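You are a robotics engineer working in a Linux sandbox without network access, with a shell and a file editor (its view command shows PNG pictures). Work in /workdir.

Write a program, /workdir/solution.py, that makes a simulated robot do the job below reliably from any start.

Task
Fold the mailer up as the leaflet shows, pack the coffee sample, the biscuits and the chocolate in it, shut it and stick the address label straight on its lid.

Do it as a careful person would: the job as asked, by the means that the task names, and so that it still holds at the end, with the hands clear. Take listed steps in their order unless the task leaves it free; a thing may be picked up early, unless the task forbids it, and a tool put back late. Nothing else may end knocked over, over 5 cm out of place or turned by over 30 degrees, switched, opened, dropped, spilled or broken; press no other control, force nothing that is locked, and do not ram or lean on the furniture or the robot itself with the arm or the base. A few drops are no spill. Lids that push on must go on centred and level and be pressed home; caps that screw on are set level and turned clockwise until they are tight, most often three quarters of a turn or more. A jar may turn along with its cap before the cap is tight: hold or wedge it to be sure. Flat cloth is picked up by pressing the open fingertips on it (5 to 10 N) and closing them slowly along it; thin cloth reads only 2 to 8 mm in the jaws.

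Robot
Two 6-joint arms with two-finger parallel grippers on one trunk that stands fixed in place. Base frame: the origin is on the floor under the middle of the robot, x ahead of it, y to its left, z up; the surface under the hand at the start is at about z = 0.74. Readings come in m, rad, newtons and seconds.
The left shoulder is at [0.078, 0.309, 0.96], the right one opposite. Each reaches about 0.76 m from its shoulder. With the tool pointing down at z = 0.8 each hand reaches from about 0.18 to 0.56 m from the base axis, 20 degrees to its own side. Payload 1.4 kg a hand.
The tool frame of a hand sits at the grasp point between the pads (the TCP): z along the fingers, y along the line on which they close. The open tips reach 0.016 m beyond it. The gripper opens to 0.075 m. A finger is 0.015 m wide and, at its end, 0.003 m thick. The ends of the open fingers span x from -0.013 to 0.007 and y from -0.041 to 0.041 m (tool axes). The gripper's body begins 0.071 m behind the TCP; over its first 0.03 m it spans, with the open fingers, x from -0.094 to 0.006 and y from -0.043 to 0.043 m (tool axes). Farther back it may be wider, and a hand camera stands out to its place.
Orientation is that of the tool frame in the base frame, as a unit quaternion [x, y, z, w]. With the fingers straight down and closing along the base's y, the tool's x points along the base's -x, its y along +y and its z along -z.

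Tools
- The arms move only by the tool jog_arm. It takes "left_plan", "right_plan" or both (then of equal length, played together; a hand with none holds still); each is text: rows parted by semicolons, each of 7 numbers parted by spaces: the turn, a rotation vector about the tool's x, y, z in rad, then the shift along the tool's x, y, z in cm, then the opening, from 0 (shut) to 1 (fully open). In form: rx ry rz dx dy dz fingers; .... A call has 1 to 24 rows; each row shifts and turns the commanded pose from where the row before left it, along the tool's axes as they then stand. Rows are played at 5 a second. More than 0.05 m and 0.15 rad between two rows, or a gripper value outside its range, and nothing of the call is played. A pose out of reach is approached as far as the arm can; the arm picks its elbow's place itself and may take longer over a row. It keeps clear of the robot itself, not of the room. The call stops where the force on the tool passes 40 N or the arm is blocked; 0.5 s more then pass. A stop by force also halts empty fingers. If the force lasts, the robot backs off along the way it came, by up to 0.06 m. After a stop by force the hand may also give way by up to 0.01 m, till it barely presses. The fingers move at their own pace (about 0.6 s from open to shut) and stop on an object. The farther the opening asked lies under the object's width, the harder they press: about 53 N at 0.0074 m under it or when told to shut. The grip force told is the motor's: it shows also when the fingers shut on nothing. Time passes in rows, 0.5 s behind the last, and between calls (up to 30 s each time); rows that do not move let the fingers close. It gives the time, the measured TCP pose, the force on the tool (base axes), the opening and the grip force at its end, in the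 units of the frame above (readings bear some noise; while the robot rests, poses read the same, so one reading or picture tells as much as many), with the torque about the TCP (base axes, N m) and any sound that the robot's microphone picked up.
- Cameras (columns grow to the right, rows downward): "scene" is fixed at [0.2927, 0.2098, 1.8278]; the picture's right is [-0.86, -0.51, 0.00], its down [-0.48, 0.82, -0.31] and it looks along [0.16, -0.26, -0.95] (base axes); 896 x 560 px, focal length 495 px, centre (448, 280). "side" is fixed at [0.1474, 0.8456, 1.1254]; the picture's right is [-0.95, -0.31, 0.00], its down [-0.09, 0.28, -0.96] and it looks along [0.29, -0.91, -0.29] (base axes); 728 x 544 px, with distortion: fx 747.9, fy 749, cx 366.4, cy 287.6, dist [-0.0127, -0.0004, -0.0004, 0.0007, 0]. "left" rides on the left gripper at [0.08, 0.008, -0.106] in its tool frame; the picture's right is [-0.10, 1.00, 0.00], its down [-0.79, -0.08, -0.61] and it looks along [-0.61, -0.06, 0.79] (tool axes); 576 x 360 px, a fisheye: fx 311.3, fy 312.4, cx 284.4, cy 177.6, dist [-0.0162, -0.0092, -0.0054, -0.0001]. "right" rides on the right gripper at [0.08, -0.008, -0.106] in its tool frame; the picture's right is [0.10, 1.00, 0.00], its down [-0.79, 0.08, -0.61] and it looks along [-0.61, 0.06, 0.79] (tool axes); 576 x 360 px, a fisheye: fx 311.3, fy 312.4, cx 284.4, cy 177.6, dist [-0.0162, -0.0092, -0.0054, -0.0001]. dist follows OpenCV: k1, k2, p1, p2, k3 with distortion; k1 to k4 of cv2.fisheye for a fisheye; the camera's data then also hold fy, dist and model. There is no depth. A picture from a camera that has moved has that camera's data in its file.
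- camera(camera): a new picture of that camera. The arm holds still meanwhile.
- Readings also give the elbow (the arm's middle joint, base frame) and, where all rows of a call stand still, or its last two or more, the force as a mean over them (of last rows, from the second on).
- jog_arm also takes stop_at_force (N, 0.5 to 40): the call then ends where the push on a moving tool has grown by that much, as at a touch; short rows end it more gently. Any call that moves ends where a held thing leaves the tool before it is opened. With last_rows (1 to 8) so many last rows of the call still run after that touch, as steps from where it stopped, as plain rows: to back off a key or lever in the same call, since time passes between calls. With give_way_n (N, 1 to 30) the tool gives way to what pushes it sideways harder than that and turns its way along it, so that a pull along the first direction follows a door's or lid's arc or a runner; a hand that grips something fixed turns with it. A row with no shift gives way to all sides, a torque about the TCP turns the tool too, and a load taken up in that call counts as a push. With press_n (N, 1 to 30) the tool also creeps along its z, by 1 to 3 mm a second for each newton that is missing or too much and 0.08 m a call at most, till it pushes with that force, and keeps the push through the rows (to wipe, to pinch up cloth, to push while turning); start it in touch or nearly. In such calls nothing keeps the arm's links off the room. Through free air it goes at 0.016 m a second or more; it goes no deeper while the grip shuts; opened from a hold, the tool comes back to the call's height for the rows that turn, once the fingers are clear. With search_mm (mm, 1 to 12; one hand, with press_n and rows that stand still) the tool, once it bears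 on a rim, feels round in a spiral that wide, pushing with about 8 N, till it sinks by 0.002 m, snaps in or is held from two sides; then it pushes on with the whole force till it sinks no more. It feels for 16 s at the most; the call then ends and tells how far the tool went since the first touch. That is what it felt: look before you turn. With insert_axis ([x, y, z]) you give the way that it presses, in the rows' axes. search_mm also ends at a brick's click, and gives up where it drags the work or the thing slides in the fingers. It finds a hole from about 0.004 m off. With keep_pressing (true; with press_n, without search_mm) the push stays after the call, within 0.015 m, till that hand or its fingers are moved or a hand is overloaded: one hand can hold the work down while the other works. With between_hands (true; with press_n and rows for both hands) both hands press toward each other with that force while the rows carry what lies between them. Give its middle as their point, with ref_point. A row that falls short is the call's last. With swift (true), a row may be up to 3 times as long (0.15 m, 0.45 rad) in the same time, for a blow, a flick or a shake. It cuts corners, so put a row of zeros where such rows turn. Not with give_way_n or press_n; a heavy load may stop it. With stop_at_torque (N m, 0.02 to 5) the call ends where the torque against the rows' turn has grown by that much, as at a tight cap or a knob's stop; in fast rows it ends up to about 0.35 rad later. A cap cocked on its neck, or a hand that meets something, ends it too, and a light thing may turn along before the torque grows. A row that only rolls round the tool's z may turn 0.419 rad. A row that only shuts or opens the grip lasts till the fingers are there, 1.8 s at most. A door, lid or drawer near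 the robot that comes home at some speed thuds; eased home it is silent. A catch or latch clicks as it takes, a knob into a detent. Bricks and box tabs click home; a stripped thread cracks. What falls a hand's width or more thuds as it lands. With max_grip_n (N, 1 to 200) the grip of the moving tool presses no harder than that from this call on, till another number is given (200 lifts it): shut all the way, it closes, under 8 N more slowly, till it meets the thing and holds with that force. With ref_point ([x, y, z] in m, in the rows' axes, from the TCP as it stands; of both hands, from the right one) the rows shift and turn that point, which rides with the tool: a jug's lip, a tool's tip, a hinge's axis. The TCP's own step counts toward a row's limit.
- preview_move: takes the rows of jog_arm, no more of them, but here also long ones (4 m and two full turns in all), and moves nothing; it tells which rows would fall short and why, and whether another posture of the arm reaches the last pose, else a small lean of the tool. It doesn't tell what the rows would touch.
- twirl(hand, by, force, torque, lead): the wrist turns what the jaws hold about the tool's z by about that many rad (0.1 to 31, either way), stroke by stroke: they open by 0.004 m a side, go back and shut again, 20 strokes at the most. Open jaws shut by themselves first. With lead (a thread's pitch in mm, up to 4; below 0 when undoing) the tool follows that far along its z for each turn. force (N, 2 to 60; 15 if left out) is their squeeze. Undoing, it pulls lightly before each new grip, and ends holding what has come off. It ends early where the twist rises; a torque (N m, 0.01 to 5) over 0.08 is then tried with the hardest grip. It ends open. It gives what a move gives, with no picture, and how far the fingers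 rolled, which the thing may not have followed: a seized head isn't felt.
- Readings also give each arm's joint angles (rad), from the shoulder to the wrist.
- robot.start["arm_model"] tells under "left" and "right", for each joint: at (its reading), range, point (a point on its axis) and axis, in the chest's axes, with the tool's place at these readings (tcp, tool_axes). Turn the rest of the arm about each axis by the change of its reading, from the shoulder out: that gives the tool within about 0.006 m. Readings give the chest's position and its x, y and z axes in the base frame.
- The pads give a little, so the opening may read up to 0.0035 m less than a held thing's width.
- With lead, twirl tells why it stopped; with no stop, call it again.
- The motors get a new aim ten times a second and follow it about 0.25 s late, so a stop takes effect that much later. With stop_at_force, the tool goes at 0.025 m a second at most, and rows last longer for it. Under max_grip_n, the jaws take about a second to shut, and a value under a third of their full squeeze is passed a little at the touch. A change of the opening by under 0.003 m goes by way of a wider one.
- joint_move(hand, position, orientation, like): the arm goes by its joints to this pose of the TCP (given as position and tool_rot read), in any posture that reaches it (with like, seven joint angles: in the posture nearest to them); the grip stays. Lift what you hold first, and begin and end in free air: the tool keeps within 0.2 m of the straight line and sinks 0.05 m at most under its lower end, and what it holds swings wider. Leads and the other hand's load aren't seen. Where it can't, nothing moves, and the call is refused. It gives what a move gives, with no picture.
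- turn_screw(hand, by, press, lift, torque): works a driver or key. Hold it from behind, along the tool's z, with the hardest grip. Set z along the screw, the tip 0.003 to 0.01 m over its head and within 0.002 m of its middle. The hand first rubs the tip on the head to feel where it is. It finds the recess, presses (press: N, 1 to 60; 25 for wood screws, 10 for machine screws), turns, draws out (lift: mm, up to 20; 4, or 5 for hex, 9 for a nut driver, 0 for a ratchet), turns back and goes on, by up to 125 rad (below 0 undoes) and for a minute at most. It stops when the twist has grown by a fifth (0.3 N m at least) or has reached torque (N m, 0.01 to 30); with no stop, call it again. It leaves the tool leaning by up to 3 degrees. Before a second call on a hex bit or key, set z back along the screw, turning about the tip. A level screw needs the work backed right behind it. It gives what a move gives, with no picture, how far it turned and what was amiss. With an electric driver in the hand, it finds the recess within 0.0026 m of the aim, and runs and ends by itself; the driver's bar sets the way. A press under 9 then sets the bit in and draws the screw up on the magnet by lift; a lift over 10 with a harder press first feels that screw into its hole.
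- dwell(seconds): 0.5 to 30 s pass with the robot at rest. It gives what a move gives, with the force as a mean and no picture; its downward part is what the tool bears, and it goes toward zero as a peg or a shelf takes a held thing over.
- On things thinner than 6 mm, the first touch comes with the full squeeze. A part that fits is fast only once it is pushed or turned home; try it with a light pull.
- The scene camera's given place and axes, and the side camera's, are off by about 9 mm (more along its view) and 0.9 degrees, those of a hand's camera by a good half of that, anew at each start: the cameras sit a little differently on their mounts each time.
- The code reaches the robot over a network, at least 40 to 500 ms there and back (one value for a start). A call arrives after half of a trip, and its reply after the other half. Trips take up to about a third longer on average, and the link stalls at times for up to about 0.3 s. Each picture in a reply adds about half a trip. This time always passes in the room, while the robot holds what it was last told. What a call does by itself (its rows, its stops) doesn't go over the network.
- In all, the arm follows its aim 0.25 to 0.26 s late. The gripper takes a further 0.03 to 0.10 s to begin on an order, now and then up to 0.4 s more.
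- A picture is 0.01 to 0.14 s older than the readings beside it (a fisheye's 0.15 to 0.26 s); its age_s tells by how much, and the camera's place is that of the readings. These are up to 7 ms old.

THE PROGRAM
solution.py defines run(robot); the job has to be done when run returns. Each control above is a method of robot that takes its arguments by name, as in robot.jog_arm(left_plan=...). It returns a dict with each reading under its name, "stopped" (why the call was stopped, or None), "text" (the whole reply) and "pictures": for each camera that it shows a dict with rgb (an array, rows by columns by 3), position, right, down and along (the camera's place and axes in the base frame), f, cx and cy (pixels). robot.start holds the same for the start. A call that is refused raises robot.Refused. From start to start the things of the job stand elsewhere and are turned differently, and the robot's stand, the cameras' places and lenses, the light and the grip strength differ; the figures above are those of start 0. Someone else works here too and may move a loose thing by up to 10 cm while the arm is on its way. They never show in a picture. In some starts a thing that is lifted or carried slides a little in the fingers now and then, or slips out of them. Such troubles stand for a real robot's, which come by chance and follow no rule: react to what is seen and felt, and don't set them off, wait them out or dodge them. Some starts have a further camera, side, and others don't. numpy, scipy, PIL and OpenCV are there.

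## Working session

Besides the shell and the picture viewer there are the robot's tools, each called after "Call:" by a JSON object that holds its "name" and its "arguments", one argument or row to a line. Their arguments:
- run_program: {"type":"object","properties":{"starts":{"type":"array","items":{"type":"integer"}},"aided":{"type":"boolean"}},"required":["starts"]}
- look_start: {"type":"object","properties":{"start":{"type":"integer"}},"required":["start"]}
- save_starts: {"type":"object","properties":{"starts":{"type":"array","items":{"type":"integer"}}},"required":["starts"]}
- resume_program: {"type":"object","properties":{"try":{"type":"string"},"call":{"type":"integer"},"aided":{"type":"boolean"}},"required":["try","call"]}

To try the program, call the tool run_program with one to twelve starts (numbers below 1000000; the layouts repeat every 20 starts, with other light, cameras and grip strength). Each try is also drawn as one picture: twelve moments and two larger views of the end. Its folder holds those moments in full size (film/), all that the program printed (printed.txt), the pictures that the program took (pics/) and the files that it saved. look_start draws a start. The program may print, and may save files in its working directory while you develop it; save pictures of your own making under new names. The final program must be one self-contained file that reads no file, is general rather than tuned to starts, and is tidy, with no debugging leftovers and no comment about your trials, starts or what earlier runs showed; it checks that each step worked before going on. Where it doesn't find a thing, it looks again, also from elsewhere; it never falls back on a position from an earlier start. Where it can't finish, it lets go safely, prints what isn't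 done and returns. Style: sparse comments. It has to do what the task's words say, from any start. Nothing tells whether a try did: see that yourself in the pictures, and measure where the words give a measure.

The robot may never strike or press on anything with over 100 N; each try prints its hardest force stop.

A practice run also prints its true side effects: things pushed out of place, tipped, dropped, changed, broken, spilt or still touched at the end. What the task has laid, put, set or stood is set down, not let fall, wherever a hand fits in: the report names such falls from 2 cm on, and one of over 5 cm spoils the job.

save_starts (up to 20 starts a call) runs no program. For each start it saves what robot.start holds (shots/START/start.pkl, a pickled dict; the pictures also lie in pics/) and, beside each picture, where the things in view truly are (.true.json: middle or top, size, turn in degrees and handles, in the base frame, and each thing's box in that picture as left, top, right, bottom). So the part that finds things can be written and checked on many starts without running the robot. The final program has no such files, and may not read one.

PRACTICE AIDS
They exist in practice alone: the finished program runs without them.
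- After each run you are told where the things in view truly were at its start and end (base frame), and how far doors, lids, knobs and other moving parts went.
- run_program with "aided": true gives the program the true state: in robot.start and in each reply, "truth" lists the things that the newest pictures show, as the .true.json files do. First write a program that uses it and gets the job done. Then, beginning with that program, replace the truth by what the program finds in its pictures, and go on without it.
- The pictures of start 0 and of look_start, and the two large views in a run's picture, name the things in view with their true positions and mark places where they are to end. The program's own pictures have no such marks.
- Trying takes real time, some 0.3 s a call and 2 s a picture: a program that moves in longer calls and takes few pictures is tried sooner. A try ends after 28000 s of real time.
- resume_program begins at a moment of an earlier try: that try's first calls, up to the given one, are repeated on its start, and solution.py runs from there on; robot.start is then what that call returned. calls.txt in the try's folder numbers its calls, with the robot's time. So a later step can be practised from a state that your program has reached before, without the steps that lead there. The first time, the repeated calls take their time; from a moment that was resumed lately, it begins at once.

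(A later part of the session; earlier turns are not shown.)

```bash
cd /workdir && cat src/fold.py
```

```text
def heading(d):
    return np.degrees(np.arctan2(d[1], d[0]))


def pad(turn, width, side):
    """The end of the inner pad of that finger which stands toward the given direction."""
    return vec(0.001, np.sign(turn[:, 1] @ side) * width / 2, 0.016)


class Job:
    def __init__(self, rig, frame, things):
        self.rig, self.frame, self.things = rig, frame, things
        self.angles, self.packs = dict.fromkeys(NAMES, 0.0), {}

    def blocks(self, angles={}, without=(), margin=0.005):
        card = card_blocks(self.frame, {**self.angles, **angles}, margin)
        packs = [block(name, T, rectangle(*PACKS[name][:2]), PACKS[name][2] / 2, margin) for name, T in self.packs.items()]
        return [TABLE_BLOCK, *(b for b in self.things + card + packs if b[0] not in without)]

    def touch(self, at, turn, tip=TIP, width=0.0, give=(0, 0, 0), push=(0, 0, 0), speed=None, angles={}, without=()):
        """A touch given in the mailer's frame."""
        W = self.frame[:3, :3]
        return Touch(apply(self.frame, at), W @ turn, self.blocks(angles, without), vec(*tip), width, give, W @ push, speed, angles)

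    def on(self, name, point, angles={}):
        """Where a point of the flat blank (mm) lies once the creases are bent."""
        return apply(fold({**self.angles, **angles})[NAMES.index(name)], vec(*point) / 1000)

    def clearance(self, arm, steps=None):
        other = self.rig.other(arm)
        return Clearance(arm, other, [Step(other.goal)] if steps is None else steps)

    def plan(self, arm, choices, others=None, supple=15.0, limit=0.007):
        """The steps of the first choice of touches that has room, else of the one that lacks least."""
        best, clearance = None, self.clearance(arm, others)
        for k, touches in enumerate(choices):
            steps, (lack, what) = fit_path(clearance, touches, supple)
            if best is None or lack < best[0]:
                best, self.planned = (lack, what, steps, k), touches
            if lack < 0.002:
                break
        note("  plan", arm.name, "lack %.1f" % (best[0] * 1e3), best[1], "choice", best[3])
        if best[0] > limit:
            raise Failed(f"the {arm.name} hand has no room ({best[1]})")
        return best[2]

    def go(self, arm, step, settle=True):
        step = step if isinstance(step, Step) else Step(step)
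        self.let_go(arm)
        width = arm.grip * OPEN if step.width is None else step.width
        way = find_way(self.clearance(arm), step.pose, width, self.blocks(margin=0.012))
        if way is None:
            raise Failed(f"the {arm.name} hand has no free way")
        self.rig.move({arm: [Step(T, width=width) for T in way]}, speed=0.22, spin=32, settle=settle)

    def perform(self, arm, steps, speed=0.08):
        self.go(arm, steps[0])
        self.rig.move({arm: steps[1:]}, speed=speed, spin=30)

    def park(self, arm):
        if gap(arm.goal, parked(arm))[0] > 0.02:
            self.go(arm, parked(arm), settle=False)

    def hold(self, arm, spots, work, swept, force):
        """Presses the mailer down at one of the spots (u, v, opening), clear of the other hand's work."""
        def touches(u, v, width, web):
            path = [self.touch((u, v, z), tool(web, 10), TIP, width, (0, 40, 80)) for z in (0.03, 0.005)]
            path[1].blocks = swept
            return path

        outward = heading(self.frame[:3, :3].T @ (self.frame[:3, 3] - arm.chain.point[0]))
        above, down = self.plan(arm, [touches(*spot, outward + turn) for spot in spots for turn in (0, 10)], work, 0.1)
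        self.go(arm, above)
        corners = apply(down.pose, [(x, 0, 0.016) for x in (-0.0055, 0.0065)])
        T = pose((TABLE + 2 * HALF - corners[:, 2].min()) * UP) @ down.pose
        self.rig.move({arm: [Step(pose(0.004 * UP) @ T, speed=0.05), Step(T, -3 * UP, speed=0.007), Step(T, -force * UP)]})
        arm.holding = down

    def work(self, arm, choices, spots, force=20):
        """Plans for one hand while the other holds the mailer down, and brings both to their places."""
        other = self.rig.other(arm)
        steps = self.plan(arm, choices, [])
        swept = list({b[1].tobytes(): b for t in self.planned for b in self.blocks(t.angles) + self.blocks()}.values())
        held = other.holding and any(np.linalg.norm(apply(inv(self.frame), other.tip)[:2] - s[:2]) < 0.012 for s in spots)
        if held:
            T = other.holding.pose
            stay = Touch(apply(T, TIP), T[:3, :3], swept, TIP, other.holding.width, (0, 0, 0))
            held = fit_path(self.clearance(other, steps), [stay])[1][0] < 0.004
        if not held:
            self.park(other)
        self.go(arm, steps[0])
        if not held:
            self.hold(other, spots, steps, swept, force)
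        return steps[1:]

    def let_go(self, arm, rise=0.025):
        if arm.holding:
            self.rig.move({arm: [Step(arm.goal), Step(pose(rise * UP) @ arm.goal)]}, speed=0.08)
            arm.holding = None

    def pinch_ear(self, arm, side, to=None):
        """Takes a standing back ear between the fingers, so that it could turn the back wall to an angle."""
        name, now = f"{side} back ear", self.angles["back"]
        point = (90, SIDES[side] * 119, 0)
        turns = [] if to is None else list(np.linspace(now, to, 7)[1:])

        def touches(lean):
            turn, at = tool(0, lean), self.on(name, point)
            path = [self.touch(at - d * turn[:, 2], turn, width=0.04) for d in (0.04, 0.0)]
            return path + [self.touch(self.on(name, point, {"back": a}), tool(0, lean + a - now), push=-7 * UP,
                                      angles={"back": a}, without=(name,)) for a in turns]

        steps = self.plan(arm, map(touches, (10, 20, 0, 30) if to is None else min(52 - to + now, 10) + vec(0, 4, -5, 8)))
        self.perform(arm, steps[:2])
        self.rig.settle(arm, within=0.0015)
        self.rig.set_width(arm, 0)
        note("  pinched", arm.width)
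        return steps[2:]

    def swing_back_wall(self, arm, to):
        hinge = self.frame @ pose((0.059, 0, 0))
        grasp, now = inv(hinge) @ arm.goal, self.angles["back"]
        path = [Step(hinge @ pose(0 * UP, rot((0, -1, 0), a - now)) @ grasp, -4 * UP) for a in np.linspace(now, to, 5)[1:]]
        self.rig.move({arm: path}, speed=0.06, spin=25)
        self.angles["back"] = to

    def carry(self, arm, goal):
        """Slides the mailer over the table by what the hand holds."""
        grasp = inv(self.frame) @ arm.goal
        self.rig.move({arm: [blend(self.frame, goal, s) @ grasp for s in (0.25, 0.5, 0.75, 1)]}, speed=0.07, spin=20, settle=True)
        self.frame = goal

    def release(self, arm, width=0.035, rise=0.05):
        self.rig.move({arm: arm.goal})
        self.rig.set_width(arm, width)
        self.rig.move({arm: pose(rise * UP) @ arm.goal}, speed=0.1)

    def lift_edge(self, arm, name, hinge, out, radius, to, spots, lift=3.0, flat=True):
        """Raises a panel by pressing a corner of one pad against its free edge and following its arc."""
        hinge, out = vec(*hinge), vec(*out)
        axis, edge = np.cross(out, UP), hinge + radius * out
        lean, force, width = (8, 4 + lift, 0.045) if flat else (18, lift, 0.045)

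        def touches(web, tilt):
            turn = tool(web, lean, heading(-out)) @ rot((0, 1, 0), tilt)
            turn = rz(4 * np.sign(tilt * turn[:, 0] @ np.cross(out, UP))) @ turn
            kw = dict(turn=turn, tip=pad(turn, width, out) - vec(0.0055 * np.sign(tilt), 0, 0), width=width)
            path = [self.touch(edge + 0.007 * out + z * UP, speed=0.04, **kw) for z in (0.025, 0.005)]
            kw.update(without=(name,))
            for gap, down, inward, speed in ((6, 5, 0, 0.006), (6, 2, 0, 0.01), (-3, 2, 3, 0.006), (-3, 9, 3, 0.01),
                                             (-1, 5, force + 1, 0.003), (0, 0, force, 0.001))[:6 if flat else 3]:
                path.append(self.touch(edge + gap / 1000 * out, push=-down * UP - inward * out, speed=speed, **kw))
            for a in np.linspace(0, to, 6)[1:]:
                R = rot(axis, a)
                push = R @ (min(a / 20, 1) * lift * UP - force * out)
                path.append(self.touch(hinge + radius * R @ out, push=push, speed=0.015 if flat else 0.04, angles={name: a}, **kw))
            return path + [self.touch(hinge + radius * R @ out + 0.02 * out, angles={name: 0.5 * to}, **kw)]

        steps = self.work(arm, (touches(web, tilt) for tilt in (-4, -14, 6, -24, 16) for web in self.webs(arm, out)), spots)
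        self.rig.move({arm: steps}, speed=0.08)
        self.angles[name] = 0.5 * to - 4

    def webs(self, arm, out):
        """The two headings of the webs for closing along a direction, the easier first."""
        natural = heading(self.frame[:3, :3].T @ (self.frame[:3, 3] - arm.chain.point[0]))
        return sorted(heading(out) + vec(90, -90), key=lambda web: abs(wrap(web - natural)))

    def fold_over(self, arm, name, hinge, out, radius, edge, spots, carried=(), seconds=0.5, force=3.0, press=10, lean=40, rolls=((0, 0),)):
        """Gets under a raised panel, lays it right over and presses the crease."""
        hinge, out = vec(*hinge), vec(*out)
        axis, start = np.cross(out, UP), self.angles[name]

        def touches(web, roll, aside):
            def turn(a):
                late = np.interp(a, (30, 110), (0, 1))
                return rot(-out, aside * late) @ tool(web + roll * late, np.interp(a, (35, 135), (lean, 12)), heading(-out))

            def along(a, push=0, shown=None):
                R = rot(axis, a)
                at = hinge + R @ (radius * out - 0.004 * UP)
                return self.touch(at, turn(a), push=R @ UP * push, angles={name: shown or a}, give=(15, 20, 30), without=(name, *carried))

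            path = [self.touch(hinge + r * out + z * UP, turn(0), give=(15, 20, 30), without=(name,) * (r < edge))
                    for r, z in ((edge + 0.012, 0.03), (edge + 0.008, 0.006), (radius + 0.006, 0.005))]
            path += [along(a, force) for a in (max(start, 20), 45, 65, 85, 110)]
            path += [replace(along(a), push=self.frame[:3, :3] @ (-force * out - down * UP)) for a, down in ((130, 1), (150, 3), (165, 6), (172, press))]
            return path + [along(a, 0, max(a, 95)) for a in (150, 120, 90, 70)]

        steps = self.work(arm, (touches(web, *roll) for roll in rolls for web in self.webs(arm, out)), spots)
        self.rig.move({arm: steps[:-4]}, speed=0.07, spin=30)
        self.rig.robot.dwell(seconds=seconds)
        self.rig.move({arm: steps[-4:]}, speed=0.1, spin=30)
        self.angles[name] = 95.0

    def sweep_ear(self, arm, side, spots, to=168, seconds=0.5):
        """Swings a front ear of the standing wall inward with the closed fingers."""
        name, s = f"{side} front ear", SIDES[side]

        def along(a, radius=42, off=6, height=14, force=0.0, shown=None):
            angles = {"front": min(self.angles["front"], 92), name: a}
            at, face = (self.on(name, (-59 - height, s * (90 + radius), z - off), angles) for z in (0, 1))
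            turn = tool(s * np.interp(a, (0, 170), (45, 0)), np.interp(a, (0, 90, 170), (32, 18, 0)), -s * min(a, 90) * 0.7)
            return self.touch(at, turn, give=(15, 20, 50), push=force * unit(face - at), angles={**angles, name: shown or a})

        now = self.angles[name]
        path = [along(now, off=18, height=height) for height in (85, 14)]
        path += [along(a, force=2) for a in np.linspace(now + 10, to, 9)]
        path += [along(a, shown=max(a, 88)) for a in (140, 110, 80)] + [along(80, off=12, height=85, shown=88)]
        steps = self.work(arm, [path], spots, 18)
        self.rig.move({arm: steps[:-4]}, speed=0.07, spin=30)
        self.rig.robot.dwell(seconds=seconds)
        self.rig.move({arm: steps[-4:]}, speed=0.1, spin=30)
        self.angles[name] = 88.0

    def side_touch(self, side, outer, roll, radius, off, aside, width, finger, force=0.0, give=(10, 12, 0), shift=(0, 0), free=False, lean=20, u=-5):
        """A pad's end (finger 1: the inner one) at a place on a side's inner wall."""
        s, parts = SIDES[side], [f"{side} {part}" for part in ("outer", "top", "inner")]
        angles = dict(zip(parts, (outer, min(0.8 * roll, 90), roll - min(0.8 * roll, 90))))
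        p, face = (self.on(parts[2], (u, s * (171.3 + radius), z - off), angles) for z in (0, 1))
        swing, inward = rot((1, 0, 0), -s * aside), vec(0, -s, 0)
        turn = swing @ tool(0, lean)
        at = p - (shift[0] * swing @ UP + shift[1] * inward) / 1000
        return self.touch(at, turn, pad(turn, width, finger * inward), width, give, force * unit(face - p), angles=angles, without=() if free else parts)

    def roll_of(self, side):
        return self.angles[f"{side} outer"], self.angles[f"{side} top"] + self.angles[f"{side} inner"]

    def raise_side(self, side, tilt=12):
        """The other hand tilts the mailer so that a finger gets under this side's edge and can bend it up and over."""
        arm, s, flat = self.rig.arms[side], SIDES[side], self.frame
        other, (start, bent) = self.rig.other(arm), self.roll_of(side)
        pivot, grasp = vec(0, -s * 0.0932, -HALF), inv(flat) @ other.goal
        path, holds = [], []
        for outer, roll, shift, share in ((0, 0, (-12, 18), 1), (0, 0, (28, 16), 1), (0, 0, (28, 0), 1),
                                          (13, 10, (28, -2), 0.5), (31, 10, (28, -2), 0), (max(35, 50 - start), 10, (28, -2), 0)):
            self.frame = flat @ pose(pivot, rot((1, 0, 0), s * share * tilt)) @ pose(-pivot)
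            path.append(self.side_touch(side, start + outer, bent + roll, 68, 0, 22 + share * tilt, 0.055, -1, roll / 10, shift=shift, free=shift[1] > 0))
            holds.append((self.frame, Step(self.frame @ grasp, other.push)))
        self.frame = flat
        for outer, roll, aside, force in ((68, 15, 15, 1.5), (80, 15, 10, 1.5), (91, 25, 10, 1.5), (91, 55, 18, 1.5), (91, 88, 22, 1.5),
                                          (88, 60, 18, 0), (70, 48, 14, 0), (50, 40, 12, 0)):
            path.append(self.side_touch(side, outer, max(roll, bent), 40, 2, aside, 0.045, -1, force))
        path.append(self.side_touch(side, 48, 40, 95, 8, 12, 0.045, -1))
        steps = self.plan(arm, [path], [holds[0][1], holds[-1][1]])
        self.rig.move({other: holds[0][1]}, speed=0.05, spin=12, settle=True)
        self.frame = holds[0][0]
        self.go(arm, steps[0])
        self.frame = flat
        self.rig.move({arm: steps[1:3]}, speed=0.05)
        self.rig.move({arm: steps[3:5], other: [hold for _, hold in holds[3:5]]}, speed=0.05, spin=12)
        self.rig.move({arm: steps[5:-4]}, speed=0.06)
        self.rig.move({arm: steps[-4:]}, speed=0.08)
        self.angles.update({f"{side} outer": 48, f"{side} top": 40, f"{side} inner": 2})

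    def roll_side(self, side):
        """One finger rolls the inner wall over while the other backs the outer wall; the palm then seats the tabs."""
        arm, (start, bent) = self.rig.arms[side], self.roll_of(side)

        def touches(lean):
            kw = dict(finger=1, u=1.2 * lean - 29)
            path = [self.side_touch(side, start, bent, radius, 25, 15, 0.07, free=True, lean=lean, **kw) for radius in (85, 42)]
            for outer, roll, off in ((start + 5, bent, 4.5), (75, bent + 5, 4.5), (91, 60, 3.5), (91, 80, 2), (91, 100, 2)):
                path.append(self.side_touch(side, outer, max(roll, bent), 45, off, 15, 0.07, force=1.5, give=(6, 6, 0), lean=lean, **kw))
            for roll, radius, width, aside in ((115, 47, 0.06, 10), (135, 50, 0.05, 5), (152, 50, 0.038, 0), (168, 48, 0.025, 0), (180, 46, 0.014, 0)):
                late = np.interp(roll, (100, 168), (lean, 40))
                path.append(self.side_touch(side, 90, roll, radius, 2, aside, width, force=2, give=(0, 0, 0), lean=late, **kw))
            return path

        steps = self.plan(arm, map(touches, (36, 30)))
        self.perform(arm, steps, 0.05)
        self.seat_tabs(arm, steps[-1].pose)
        self.angles.update({f"{side} {part}": 90.0 for part in ("outer", "top", "inner")})

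    def seat_tabs(self, arm, above):
        rig = self.rig
        rig.heard = ""
        for _ in range(3):
            rig.set_width(arm, 0, max_grip_n=200)
            rig.set_width(arm, 0, max_grip_n=4)
            st(arm, self.frame, "upright")
            for depth, force in ((0.009, 8), (0.012, 12)):
                rig.move({arm: Step(pose(-depth * UP) @ above, -force * UP)}, speed=0.02)
                st(arm, self.frame, "seat")
                if rig.heard.count("click") >= 2:
                    break
            rig.move({arm: Step(pose(-0.009 * UP) @ above)})
            if rig.heard.count("click") >= 2:
                break
        rig.set_width(arm, 0.03, max_grip_n=200)
        rig.move({arm: pose(0.06 * UP) @ above}, speed=0.1)

    def grip_wall(self, arm, side, leans=(52, 46, 40)):
        def touches(lean):
            at = vec(0.0012 * lean - 0.032, SIDES[side] * 0.0897, 0)
            return [self.touch(at + z * UP, tool(0, lean), width=0.04) for z in (0.09, 0.042)]

        self.perform(arm, self.plan(arm, map(touches, leans)))
        self.rig.settle(arm, within=0.0015)
        self.rig.set_width(arm, 0)
        note("  gripped", arm.width)
```

```bash
cd /workdir && cat src/pack.py src/lid.py; cat b.sh d.sh fake.py mont.py; cat tmp/h.py
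```

```text
    def touch_at(self, frame, at, turn, **kw):
        """A touch given in another frame than the mailer's."""
        T = inv(self.frame) @ frame
        return self.touch(apply(T, at), T[:3, :3] @ turn, **kw)

    def plan_packing(self, arm, name, bed):
        """Steps that take a pack across its width, and steps that lay it on the bed in the mailer."""
        size = PACKS[name]
        width, failure = min(size[1] + 0.022, OPEN), None
        for lean in (0, 15, 30):
            def touches(frame, web, heights, give):
                low = 0.0035 + 0.007 * np.sin(np.radians(lean)) - size[2] / 2
                return [self.touch_at(frame, (low + z) * UP, tool(web, lean), width=width, give=give, without=(name, "floor")) for z in heights]

            try:
                take = self.plan(arm, (touches(self.packs[name], web, (0.035, 0), (6, 0, 0)) for web in (0, 180)), supple=1, limit=0.002)
                width = size[1] + 0.012
                lay = self.plan(arm, (touches(bed, web, (TABLE + 0.11 - bed[2, 3], 0.008, 0), (4, 0, 4)) for web in (180, 0)), supple=1, limit=0.004)
                return take, lay
            except Failed as e:
                failure = e
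        raise failure

    def draw_pack(self, arm, name):
        """Hooks both fingertips behind a pack that lies too far off and draws it nearer."""
        size, frame, base = PACKS[name], self.packs[name], arm.chain.point[0]
        frame = frame @ pose(size[2] / 2 * UP, rz(90 * np.sign(frame[:3, 1] @ (frame[:3, 3] - base))))
        way = max(np.linalg.norm((frame[:3, 3] - base)[:2]) - 0.46, 0.02)

        def touches(lean, depth):
            behind = size[1] / 2 + depth * np.tan(np.radians(lean))
            path = [(behind + 0.6 * depth, 0.03), (behind + 0.6 * depth, -depth), (behind - way, -depth), (behind - way + 0.008, 0.02)]
            return [self.touch_at(frame, (x, 0, z), tool(0, lean), tip=(0.0065, 0, 0.016), width=0.05, without=(name,)) for x, z in path]

        steps = self.plan(arm, (touches(*c) for c in ((25, 0.009), (35, 0.009), (45, 0.009), (53, 0.007), (55, 0.004))))
        self.go(arm, steps[0])
        self.rig.move({arm: steps[1]}, speed=0.05, settle=True)
        self.rig.move({arm: steps[2:]}, speed=0.06)
        self.packs[name] = pose(-way * frame[:3, 0]) @ self.packs[name]

    def stow(self, arm, name, height):
        rig, size = self.rig, PACKS[name]
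        bed = self.frame @ pose((0, 0, HALF + height + size[2] / 2), rz(90))
        take, lay = self.plan_packing(arm, name, bed)
        self.go(arm, take[0])
        rig.move({arm: take[1]}, speed=0.06, settle=True)
        rig.set_width(arm, 0)
        note("  gripped", arm.width)
        held = inv(arm.goal) @ self.packs.pop(name)
        arm.load = np.c_[apply(held, [(x * (size[0] / 2 - 0.01), y * (size[1] / 2 - 0.01), 0) for x in (-1, 0, 1) for y in (-1, 1)]), [0.012] * 6]
        rig.move({arm: pose(0.035 * UP) @ arm.goal}, speed=0.08, carrying=True)
        self.go(arm, lay[0].pose)
        arm.load = arm.load[:0]
        rig.move({arm: [Step(lay[1].pose), Step(lay[2].pose, -2 * UP, speed=0.015)]}, speed=0.07, settle=True)
        st(arm, self.frame, "laid")
        rig.set_width(arm, lay[2].width)
        rig.move({arm: lay[0]}, speed=0.1)
        self.packs[name] = bed

    def lid_turn(self, arm, lean):
        """Fingers astride the upright lid, pointing down and inward from the hand's own side."""
        return rot((0, -1, 0), self.angles["back"] + self.angles["lid"] - 90) @ tool(-arm.side * 90, lean)

    def pinch_lid(self, arm):
        def touches(lean):
            turn, at = self.lid_turn(arm, lean), self.on("lid", (228, arm.side * 60, 0))
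            return [self.touch(at - d * turn[:, 2], turn, width=0.04) for d in (0.06, 0)]

        self.perform(arm, self.plan(arm, map(touches, (55, 62, 48))))
        self.rig.settle(arm, within=0.0015)
        self.rig.set_width(arm, 0)
        note("  pinched", arm.width)
        self.rig.move({arm: Step(arm.goal, -5 * UP)})

    def fold_wing(self, arm):
        """One finger swings the wing round, then both pinch it against the lid, and stay there."""
        name, s, now = f"{arm.name} wing", arm.side, self.angles[f"{arm.name} wing"]

        def touches(lean):
            turn = self.lid_turn(arm, lean)

            def along(a, radius, off, width, force=0.0):
                at, face = (self.on(name, (186, s * (81.5 + radius), z - off), {name: a}) for z in (0, 1))
                return self.touch(at, turn, pad(turn, width, vec(-1, 0, 0)), width, push=force * unit(face - at),
                                  angles={name: a}, without=(name,) * bool(force))

            path = [along(now, radius, 22, 0.05) for radius in (80, 45)]
            for a, radius, off, width in ((10, 45, 5, 0.05), (35, 45, 4, 0.05), (60, 44, 3, 0.05), (85, 40, 2, 0.05),
                                          (110, 35, 2, 0.042), (135, 31, 2, 0.03), (155, 24, 2, 0.018), (172, 17, 2, 0.008)):
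                if a > now:
                    path.append(along(a, radius, off, width, 2.0 if a < 150 else 0.1))
            return path

        steps = self.plan(arm, map(touches, (60, 54, 66, 48)))
        self.perform(arm, steps, 0.05)
        self.rig.set_width(arm, 0)
        note("  wing pinched", arm.width)
        self.rig.move({arm: Step(arm.goal, -5 * UP)})
        self.angles[name] = 175.0

    def leave_wing(self, arm):
        name = f"{arm.name} wing"
        front = -self.frame[:3, 0]
        self.rig.move({arm: arm.goal})
        self.rig.move({arm: Step(pose(0.008 * front) @ arm.goal, width=0.04)}, speed=0.02)
        self.rig.move({arm: arm.goal @ pose((0, 0, -0.06))}, speed=0.08)
        self.angles[name] = 100.0

    def bend_tuck(self, arm):
        """Takes the tuck flap from above and turns it about its crease."""
        lid, now = self.angles["lid"], self.angles["tuck"]

        def touches(aside, to):
            def at(angles, back=0, **kw):
                turn = fold({**self.angles, **angles})[NAMES.index("tuck"), :3, :3] @ rot((0, 1, 0), 90) @ tool(-arm.side * 90, aside)
                return self.touch(self.on("tuck", (270, arm.side * 10, 0), angles) - back * turn[:, 2], turn, angles=angles, **kw)

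            path = [at({}, back, width=0.04) for back in (0.06, 0)]
            for share in np.linspace(0, 1, 6):
                angles = {"lid": lid - 8 * share, "tuck": now + share * (to - now)}
                path.append(at(angles, push=-5 * fold({**self.angles, **angles})[NAMES.index("lid"), :3, 0], without=("tuck",)))
            return path + [at({"lid": lid, "tuck": 0.5 * to}, back, width=w, without=("tuck",)) for back, w in ((0, 0), (0, 0.03), (0.08, 0.03))]

        steps = self.plan(arm, (touches(aside, to) for to in (95, 85, 75) for aside in (35, 45, 55)))
        self.perform(arm, steps[:2])
        self.rig.set_width(arm, 0)
        note("  pinched", arm.width, self.planned[-4].angles)
        self.rig.move({arm: steps[2:-3]}, speed=0.06, spin=30)
        self.rig.robot.dwell(seconds=2)
        self.rig.move({arm: steps[-3]}, speed=0.06, spin=30)
        self.rig.set_width(arm, 0.03)
        self.rig.move({arm: steps[-1]}, speed=0.08)
        self.angles["tuck"] = 1.1 * self.planned[-1].angles["tuck"]

    def shut_lid(self, arm):
        """One finger draws the lid down by its tuck flap and steers that in; the other then presses it home."""
        upright, now = 90 - self.angles["back"], self.angles["tuck"]

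        def touches(aside):
            def on(name, u, off, lid, tuck, lean, width, force):
                angles = {"lid": upright + lid, "tuck": tuck}
                at, face = (self.on(name, (u, 0, z - off), angles) for z in (0, 1))
                turn = rot((0, -1, 0), lean) @ tool(-arm.side * 90, np.interp(lid, (0, 58), (aside, aside / 3)))
                tip = pad(turn, width, vec(-1 if name == "tuck" else 1, 0, 0)) + vec(0.005, 0, 0)
                return self.touch(at, turn, tip, width, push=force * unit(face - at), angles=angles, without=("tuck", "lid") * bool(force))

            path = [on("tuck", 283, off, self.angles["lid"] - upright, now, 0, 0.058, 0) for off in (30, 8)]
            for lid, tuck, off, lean, force in ((10, 54, 3, 0, 0.3), (25, 62, 2, 0, 0.6), (40, 77, 2, 4, 1), (48, 100, 2, 12, 2),
                                                (55, 116, 2, 20, 2.5), (63, 114, 2, 27, 2.5)):
                path.append(on("tuck", 283, off, lid, max(tuck, now), lean, 0.058, force))
            for lid, u, lean, width, force in ((68, 195, 20, 0.062, 1), (74, 200, 5, 0.075, 1.5), (82, 206, 0, 0.075, 2), (90, 208, 0, 0.075, 4)):
                path.append(on("lid", u, 1.5, lid, 90, lean, width, force))
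            return path + [on("lid", 208, 40, 90, 90, 0, 0.075, 0)]

        steps, other = self.plan(arm, map(touches, (30, 40, 48))), self.rig.other(arm)
        half = self.planned[4].angles

        def backing(aside, lean):
            turn = rot((0, 1, 0), lean) @ tool(-other.side * 90, aside)
            return [self.touch(self.on("back", (111 + up, 0, -off)), turn, angles=half, without=("back",) * (off < 9), give=(0, 10, 15))
                    for up, off in ((15, 25), (0, 12), (0, 4))]

        stop = self.plan(other, (backing(aside, lean) for lean in (20, 12) for aside in (40, 48, 30)), steps[4:])
        self.perform(arm, steps[:5], 0.05)
        self.angles.update(half)
        self.perform(other, stop, 0.03)
        self.rig.move({arm: steps[5:-1]}, speed=0.04)
        self.rig.move({other: stop[0]})
        self.rig.move({arm: steps[-1]})
        self.angles.update(lid=upright + 90, tuck=90)
#!/bin/bash
# build a development solution.py from the modules and an experiment
cd /workdir; cat $(cat src/MODULES) src/devh.py src/$1.py > solution.py; python3 -m py_compile solution.py
#!/bin/bash
cd /workdir; n=$(ls runs | tail -1 | cut -c1-3); for d in runs/${n}_*; do echo "== $d"; grep -v "plan .* lack [01]\.[0-9]\|  way " $d/dbg.txt | tail -n ${1:-60} | cut -c1-${2:-220}; done
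# kinematic stand-in for the robot, to check plans offline:  python3 fake.py [start]
import sys, pickle, os, numpy as np, types
from scipy.spatial.transform import Rotation as Rot
os.chdir('/workdir/tmp')
sol = types.ModuleType('sol'); sys.modules['sol'] = sol
exec(compile(open('/workdir/solution.py').read(), 'solution.py', 'exec'), sol.__dict__)
class Fake:
    Refused = RuntimeError
    def __init__(s, start):
        s.start = pickle.load(open(f'/workdir/shots/{start}/start.pkl', 'rb')); s.t = 0; s.log = []
        s.T = {h: sol.pose(s.start[h + '_position'], Rot.from_quat(s.start[h + '_tool_rot']).as_matrix()) for h in sol.HANDS}
        s.w = {h: .075 for h in sol.HANDS}
    def reply(s):
        r = dict(stopped=None, text='')
        for h in sol.HANDS:
            T = s.rig.arms[h].aim
            r.update({h + '_position': T[:3, 3], h + '_tool_rot': Rot.from_matrix(T[:3, :3]).as_quat(), h + '_grip_width': max(s.rig.arms[h].grip * .075, 0), h + '_force': np.zeros(3)})
        return r
    def jog_arm(s, **kw):
        for h in sol.HANDS:
            if h + '_plan' in kw:
                rows = np.array([r.split() for r in kw[h + '_plan'].split(';')], float)
                if np.linalg.norm(rows[:, :3], axis=1).max() > .15 or np.linalg.norm(rows[:, 3:6], axis=1).max() > 5: print('ROW TOO LONG', h, np.linalg.norm(rows[:, :3], axis=1).max(), np.linalg.norm(rows[:, 3:6], axis=1).max())
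        s.t += len(rows) / 5 + .6
        return s.reply()
    def preview_move(s, **kw): return dict(text='every row is in reach')
    def dwell(s, seconds): s.t += seconds; return s.reply()
    def camera(s, camera): return dict(pictures={camera: s.start["pictures"][camera]}, text="")
fake = Fake(int(sys.argv[1]) if len(sys.argv) > 1 else 17)
sol.FAKE = True
sol.note = lambda *a: print(*[("%.3f" % x if isinstance(x, float) else x) for x in a])
sol.tr = lambda *a, **k: None
sol.save = lambda *a, **k: None
_load = sol.load
def load(robot, run, name):
    rig, S = _load(robot, run, name); fake.rig = rig; return rig, S
sol.load = load
_init = sol.Rig.__init__
def init(self, robot): _init(self, robot); fake.rig = self
sol.Rig.__init__ = init
sol.fake = fake
import time; t0 = time.time()
try: sol.main(fake)
finally: print('robot time %.0f s, cpu %.0f s' % (fake.t, time.time() - t0))
import sys,glob
from PIL import Image, ImageDraw
def mont(files,cols,w,out,crop=None):
    ims=[Image.open(f).convert('RGB') for f in files]
    if crop: ims=[i.crop(crop) for i in ims]
    h=int(w*ims[0].size[1]/ims[0].size[0])
    M=Image.new('RGB',(cols*w,-(-len(ims)//cols)*h))
    for k,(i,f) in enumerate(zip(ims,files)):
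        i=i.resize((w,h),Image.LANCZOS); ImageDraw.Draw(i).text((3,3),f.split('/')[-1][:-4],fill=(255,255,0)); M.paste(i,((k%cols)*w,(k//cols)*h))
    M.save(out)
if __name__=='__main__':
    # mont.py run cols width pattern...
    d=sorted(glob.glob('runs/*'))[-1] if sys.argv[1]=='-' else glob.glob('runs/%03d_*'%int(sys.argv[1]))[0]
    crop=None; fs=[]
    for p in sys.argv[4:]:
        if p.startswith('crop='): crop=tuple(map(int,p[5:].split(',')))
        else: fs+=sorted(glob.glob(d+'/pics/'+p+'.png'))
    mont(fs,int(sys.argv[2]),int(sys.argv[3]),'tmp/m.png',crop); print(d,len(fs))
import sys,types,pickle,json,glob,os,numpy as np
os.chdir('/workdir/tmp')
sol=types.ModuleType('sol'); sys.modules['sol']=sol
exec(compile(open('/workdir/solution.py').read(),'solution.py','exec'),sol.__dict__)
globals().update({k:v for k,v in sol.__dict__.items() if not k.startswith('__')})
sol.note=lambda *a: print(*[("%.3f" % x if isinstance(x, float) else x) for x in a])
def start(n): return pickle.load(open(f'/workdir/shots/{n}/start.pkl','rb'))
def truth(n):
    T={}
    for f in glob.glob(f'/workdir/shots/{n}/**/*.true.json',recursive=True):
        j=json.load(open(f))
        for t in (j if isinstance(j,list) else j.get('things',j)): T[t['name']]=t
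    return T
```

Call:
{"name": "resume_program", "arguments": {
  "try": "069_start17",
  "call": 798,
  "aided": true
}}

```text
start 17: the program ran to its end; ended at 1118 s after 92 calls; force stops 0; side effects: gift label is still touched; picture: runs/072_start17/film.png
truly, at the start (base frame, m): mailer middle [0.341, -0.033, 0.741], turned -101.0 degrees; coffee sample middle [0.593, 0.288, 0.756], turned 88.0 degrees; mailer inside top [0.345, -0.034, 0.743], turned -101.0 degrees; biscuits middle [0.499, 0.302, 0.756], turned 79.0 degrees; chocolate middle [0.407, 0.305, 0.756], turned 87.0 degrees; address label middle [0.436, -0.362, 0.815], turned -101.0 degrees; mailer right outer wall middle [0.317, -0.16, 0.741], turned to -0.0 degrees (shut 90.0, open 0.0); mailer right wall top middle [0.309, -0.198, 0.741], turned to 0.0 degrees (shut 90.0, open 0.0); mailer right front ear middle [0.228, -0.13, 0.741], turned to -0.0 degrees (shut 90.0, open 0.0); mailer right back ear middle [0.41, -0.165, 0.741], turned to 0.0 degrees (shut 90.0, open 0.0); mailer front wall middle [0.249, -0.015, 0.741], turned to 0.0 degrees (shut 90.0, open 0.0); mailer back wall middle [0.434, -0.051, 0.741], turned to -0.0 degrees (shut 90.0, open 0.0); mailer right inner wall middle [0.302, -0.235, 0.741], turned to 0.0 degrees (shut 90.0, open 0.0); mailer right lid wing middle [0.504, -0.176, 0.741], turned to 0.0 degrees (shut 90.0, open 0.0); mailer left outer wall middle [0.366, 0.093, 0.741], turned to -0.0 degrees (shut 90.0, open 0.0); mailer lid middle [0.525, -0.069, 0.741], turned to -0.0 degrees (shut 90.0, open 0.0)
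truly, at the end (base frame, m): mailer middle [0.353, -0.041, 0.741], turned -89.0 degrees; address label middle [0.362, -0.042, 0.821], turned -97.0 degrees; mailer lid middle [0.363, -0.041, 0.81], turned to 98.9 degrees (shut 90.0, open 0.0); mailer tuck flap middle [0.302, -0.042, 0.776], turned to 79.8 degrees (shut 90.0, open 0.0); mailer front wall middle [0.291, -0.042, 0.777], turned to 84.5 degrees (shut 90.0, open 0.0); mailer left wall top middle [0.352, 0.049, 0.813], turned to 80.5 degrees (shut 90.0, open 0.0); mailer left front ear middle [0.316, 0.048, 0.778], turned to 89.5 degrees (shut 90.0, open 0.0); mailer left inner wall middle [0.352, 0.045, 0.779], turned to 98.9 degrees (shut 90.0, open 0.0); mailer right wall top middle [0.355, -0.131, 0.813], turned to 80.6 degrees (shut 90.0, open 0.0); mailer right lid wing middle [0.365, -0.117, 0.784], turned to 102.7 degrees (shut 90.0, open 0.0); mailer left outer wall middle [0.352, 0.052, 0.777], turned to 89.6 degrees (shut 90.0, open 0.0); mailer back wall middle [0.417, -0.04, 0.777], turned to 83.3 degrees (shut 90.0, open 0.0); mailer right front ear middle [0.319, -0.132, 0.778], turned to 89.5 degrees (shut 90.0, open 0.0); mailer right inner wall middle [0.355, -0.128, 0.779], turned to 98.7 degrees (shut 90.0, open 0.0); mailer right outer wall middle [0.355, -0.135, 0.777], turned to 89.6 degrees (shut 90.0, open 0.0); mailer left back ear middle [0.389, 0.049, 0.778], turned to 89.5 degrees (shut 90.0, open 0.0)
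truly, parts that move: mailer right outer wall turns from 90 (shut) to 0 (open) degrees: -0 at the start, -0 to 89.6 on the way, 89.6 at the end; mailer right wall top turns from 90 (shut) to 0 (open) degrees: 0 at the start, 0 to 80.6 on the way, 80.6 at the end; mailer right front ear turns from 90 (shut) to 0 (open) degrees: -0 at the start, -0 to 89.5 on the way, 89.5 at the end; mailer right back ear turns from 90 (shut) to 0 (open) degrees: 0 at the start, 0 to 89.6 on the way, 89.6 at the end; mailer front wall turns from 90 (shut) to 0 (open) degrees: 0 at the start, 0 to 84.5 on the way, 84.5 at the end; mailer back wall turns from 90 (shut) to 0 (open) degrees: -0 at the start, -0 to 83.4 on the way, 83.3 at the end; mailer right inner wall turns from 90 (shut) to 0 (open) degrees: 0 at the start, 0 to 98.7 on the way, 98.7 at the end; mailer right lid wing turns from 90 (shut) to 0 (open) degrees: 0 at the start, 0 to 102.8 on the way, 102.7 at the end
```

```bash
cd /workdir && ./d.sh 40 300; python3 mont.py - 3 460 '*right'; cp tmp/m.png tmp/m1.png;  python3 mont.py - 3 460 '*side' crop=150,120,600,440
```

```text
== runs/072_start17
[800]   plan right lack 159.6 reach choice 0
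[800]   plan right lack 158.2 reach choice 0
[800]   plan right lack 24.6 reach choice 0
[800]   plan right lack 23.6 reach choice 0
[800]   plan right lack 7.9 reach choice 0
[800]   plan right lack 6.7 reach choice 0
[800]   plan right lack 46.2 reach choice 0
[800]   plan right lack 199.4 reach choice 0
[800]   plan right lack 7.1 beam choice 0
[800]   plan right lack 50.3 reach choice 0
[800]   grasp (52, -15, 90)
[822] open {'name': 'address label', 'centre': [0.436, -0.362, 0.815], 'size': [0.06, 0.085, 0.0], 'yaw': -101.0, 'tilt': 0, 'foot_top_z': [0.815, 0.816]} w 22.0 0.000
[826] shut {'name': 'address label', 'centre': [0.448, -0.364, 0.826], 'size': [0.06, 0.085, 0.0], 'yaw': -106.0, 'tilt': 7, 'foot_top_z': [0.815, 0.836]} w 0.5 54.100
[830] up {'name': 'address label', 'centre': [0.442, -0.365, 0.829], 'size': [0.06, 0.085, 0.0], 'yaw': -107.0, 'tilt': 12, 'foot_top_z': [0.815, 0.842]} w 0.5 53.100
[834] up {'name': 'address label', 'centre': [0.446, -0.364, 0.836], 'size': [0.06, 0.085, 0.0], 'yaw': -107.0, 'tilt': 26, 'foot_top_z': [0.815, 0.857]} w 0.5 54.400
[838] up {'name': 'address label', 'centre': [0.452, -0.364, 0.845], 'size': [0.06, 0.085, 0.0], 'yaw': -107.0, 'tilt': 39, 'foot_top_z': [0.815, 0.874]} w 0.5 53.600
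[842] up {'name': 'address label', 'centre': [0.455, -0.363, 0.876], 'size': [0.06, 0.085, 0.0], 'yaw': -107.0, 'tilt': 42, 'foot_top_z': [0.845, 0.907]} w 0.5 53.900
[854] over {'name': 'address label', 'centre': [0.363, -0.037, 0.881], 'size': [0.06, 0.085, 0.0], 'yaw': -97.0, 'tilt': 41, 'foot_top_z': [0.85, 0.911]} w 0.5 54.300
[854] CHECKPOINT label
[866] down {'name': 'address label', 'centre': [0.369, -0.04, 0.839], 'size': [0.06, 0.085, 0.0], 'yaw': -97.0, 'tilt': 34, 'foot_top_z': [0.813, 0.865]} w 0.5 54.100
[878] down {'name': 'address label', 'centre': [0.362, -0.039, 0.824], 'size': [0.06, 0.085, 0.0], 'yaw': -97.0, 'tilt': 11, 'foot_top_z': [0.812, 0.837]} w 0.5 54.100
[890] down {'name': 'address label', 'centre': [0.362, -0.042, 0.821], 'size': [0.06, 0.085, 0.0], 'yaw': -97.0, 'tilt': 7, 'foot_top_z': [0.81, 0.831]} w 0.5 53.400
[890] CHECKPOINT laid
runs/072_start17 10
runs/072_start17 11
```

View /workdir/tmp/m1.png

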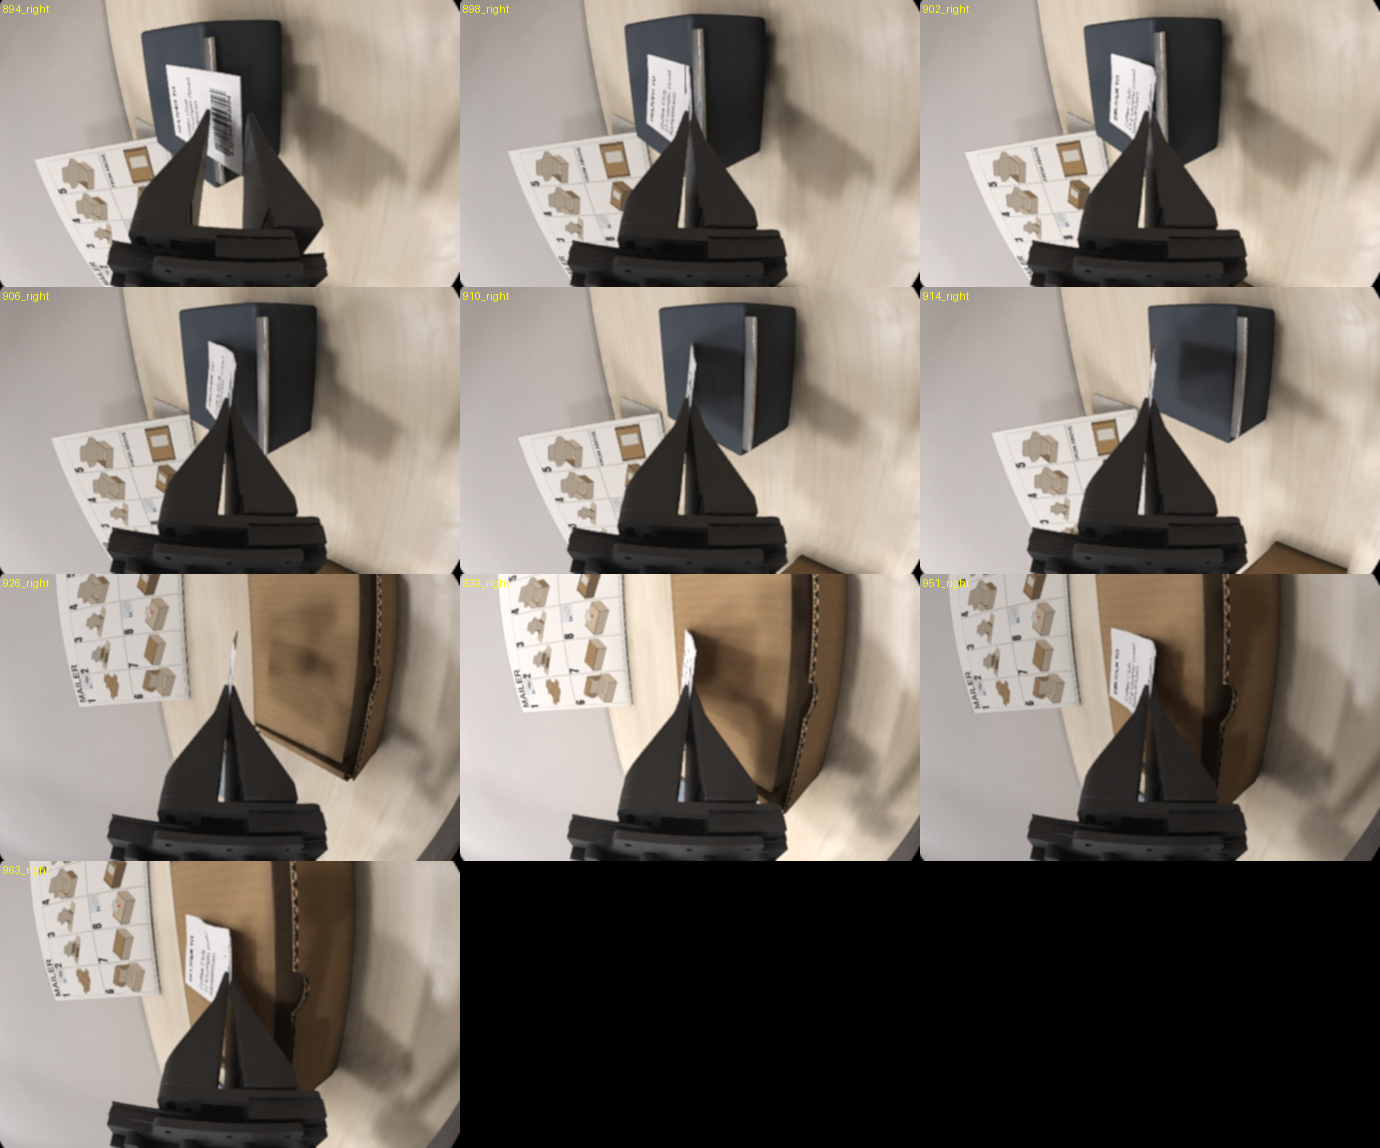

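View /workdir/tmp/m.png

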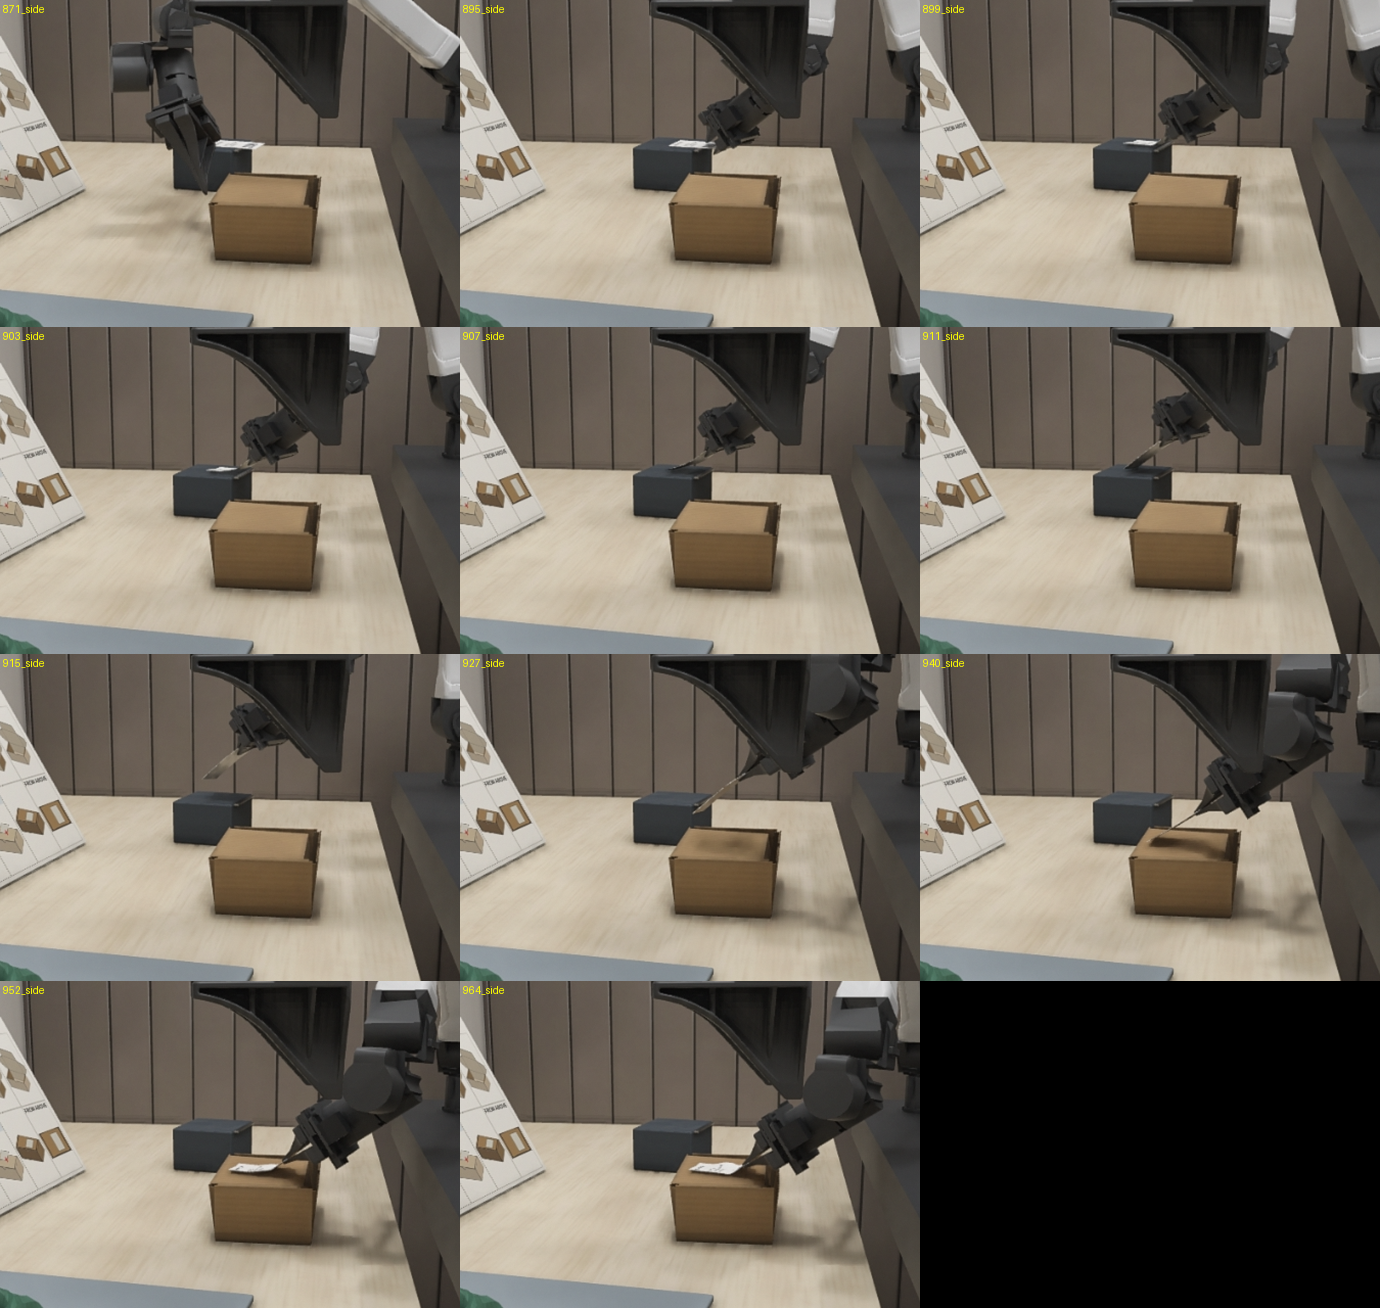

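```bash
cd /workdir; ls -l --time-style=full-iso runs/072_start17 | head -20; ls -l --time-style=full-iso runs/072_start17/pics | sed -n '2p;$p'; tail -n 25 runs/069_start17/dbg.txt | cut -c1-330
```

```text
total 1480
-rw-r--r-- 1 agent agent   18875 1970-01-01 00:00:00.000000000 +0000 calls.txt
-rw-r--r-- 1 agent agent  155677 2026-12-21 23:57:18.625508243 +0000 ck_label.pkl
-rw-r--r-- 1 agent agent  167515 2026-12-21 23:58:07.910600155 +0000 ck_laid.pkl
-rw-r--r-- 1 agent agent    2315 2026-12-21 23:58:07.910600155 +0000 dbg.txt
drwxr-xr-x 2 agent agent    4096 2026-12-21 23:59:05.230588243 +0000 film
-rw-r--r-- 1 agent agent 1070603 1970-01-01 00:00:00.000000000 +0000 film.png
drwxr-xr-x 2 agent agent    4096 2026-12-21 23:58:07.860607768 +0000 pics
-rw-r--r-- 1 agent agent       0 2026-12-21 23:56:10.021438582 +0000 printed.txt
-rw-r--r-- 1 agent agent   78240 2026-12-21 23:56:08.864655111 +0000 solution.py
-rw-r--r-- 1 agent agent    278 1970-01-01 00:00:00.000000000 +0000 871_side.json
-rw-r--r-- 1 agent agent 462058 1970-01-01 00:00:00.000000000 +0000 964_side.png
[732] REPLAY OFFSET left [ -3.8  -0.6 -21.7]
[732] REPLAY OFFSET right [ 8.3  1.2 -5.2]
[734]   plan left lack 0.0  choice 2
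[734]   plan right lack 0.0  choice 0
[734]    way 3 11
[762] 0 [57.2, 81.8, 83.4, 84.6] [0.354, -0.041, 0.741] -90.0 t0 l tip [-21.9  -8.1 122.1] miss [-4.8 -2.4  1.4] F [-1.2 -0.3  4. ] w 58.4
[766] 1 [68.0, 93.3, 83.4, 84.6] [0.355, -0.041, 0.741] -90.0 t0 l tip [-19.2  -7.7 100.9] miss [-5.  -1.9 -2.5] F [ 0.2 -1.8  4. ] w 58.4
[770] 2 [74.5, 94.2, 83.4, 84.6] [0.355, -0.041, 0.741] -90.0 t0 l tip [-20.7  -7.9  90.4] miss [-3.2 -2.1 -0.4] F [-0.2 -3.4  1.1] w 58.4
[774] 3 [74.9, 92.1, 83.4, 84.6] [0.356, -0.041, 0.741] -90.0 t0 l tip [-22.8  -4.6  87.9] miss [1.7 1.2 0.6] F [-5.7  5.7  2.7] w 66.5
[778] 4 [75.7, 92.0, 83.4, 84.6] [0.355, -0.041, 0.741] -91.0 t0 l tip [-27.3  -5.8  92.1] miss [ 9.5 -0.   2.3] F [-2.8  3.9  2.4] w 75.1
[782] 5 [81.6, 90.6, 83.4, 84.6] [0.355, -0.041, 0.741] -91.0 t0 l tip [-30.5  -6.4  88.7] miss [14.5 -0.6  4.3] F [-0.4  1.   3.2] w 75.1
[786] 6 [98.9, 79.9, 83.4, 84.5] [0.353, -0.04, 0.741] -91.0 t0 l tip [-36.4  -5.8  70.1] miss [11.5 -0.  -3.8] F [ 1.9 -0.8  5.7] w 75.1
[794] shut [0.353, -0.04, 0.741] -1.000 0 back=83 front=84 Lbackear=90 Ltop=80 Lwing=103 lid=99 Rinner=99 Rtop=81 Rwing=103 tuck=80
[798] shut [0.353, -0.04, 0.741] -1.000 0 back=83 Lbackear=90 Linner=99 Ltop=80 Lwing=103 lid=99 Rinner=99 Router=90 Rtop=81 Rwing=103
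[798] CHECKPOINT shut
```

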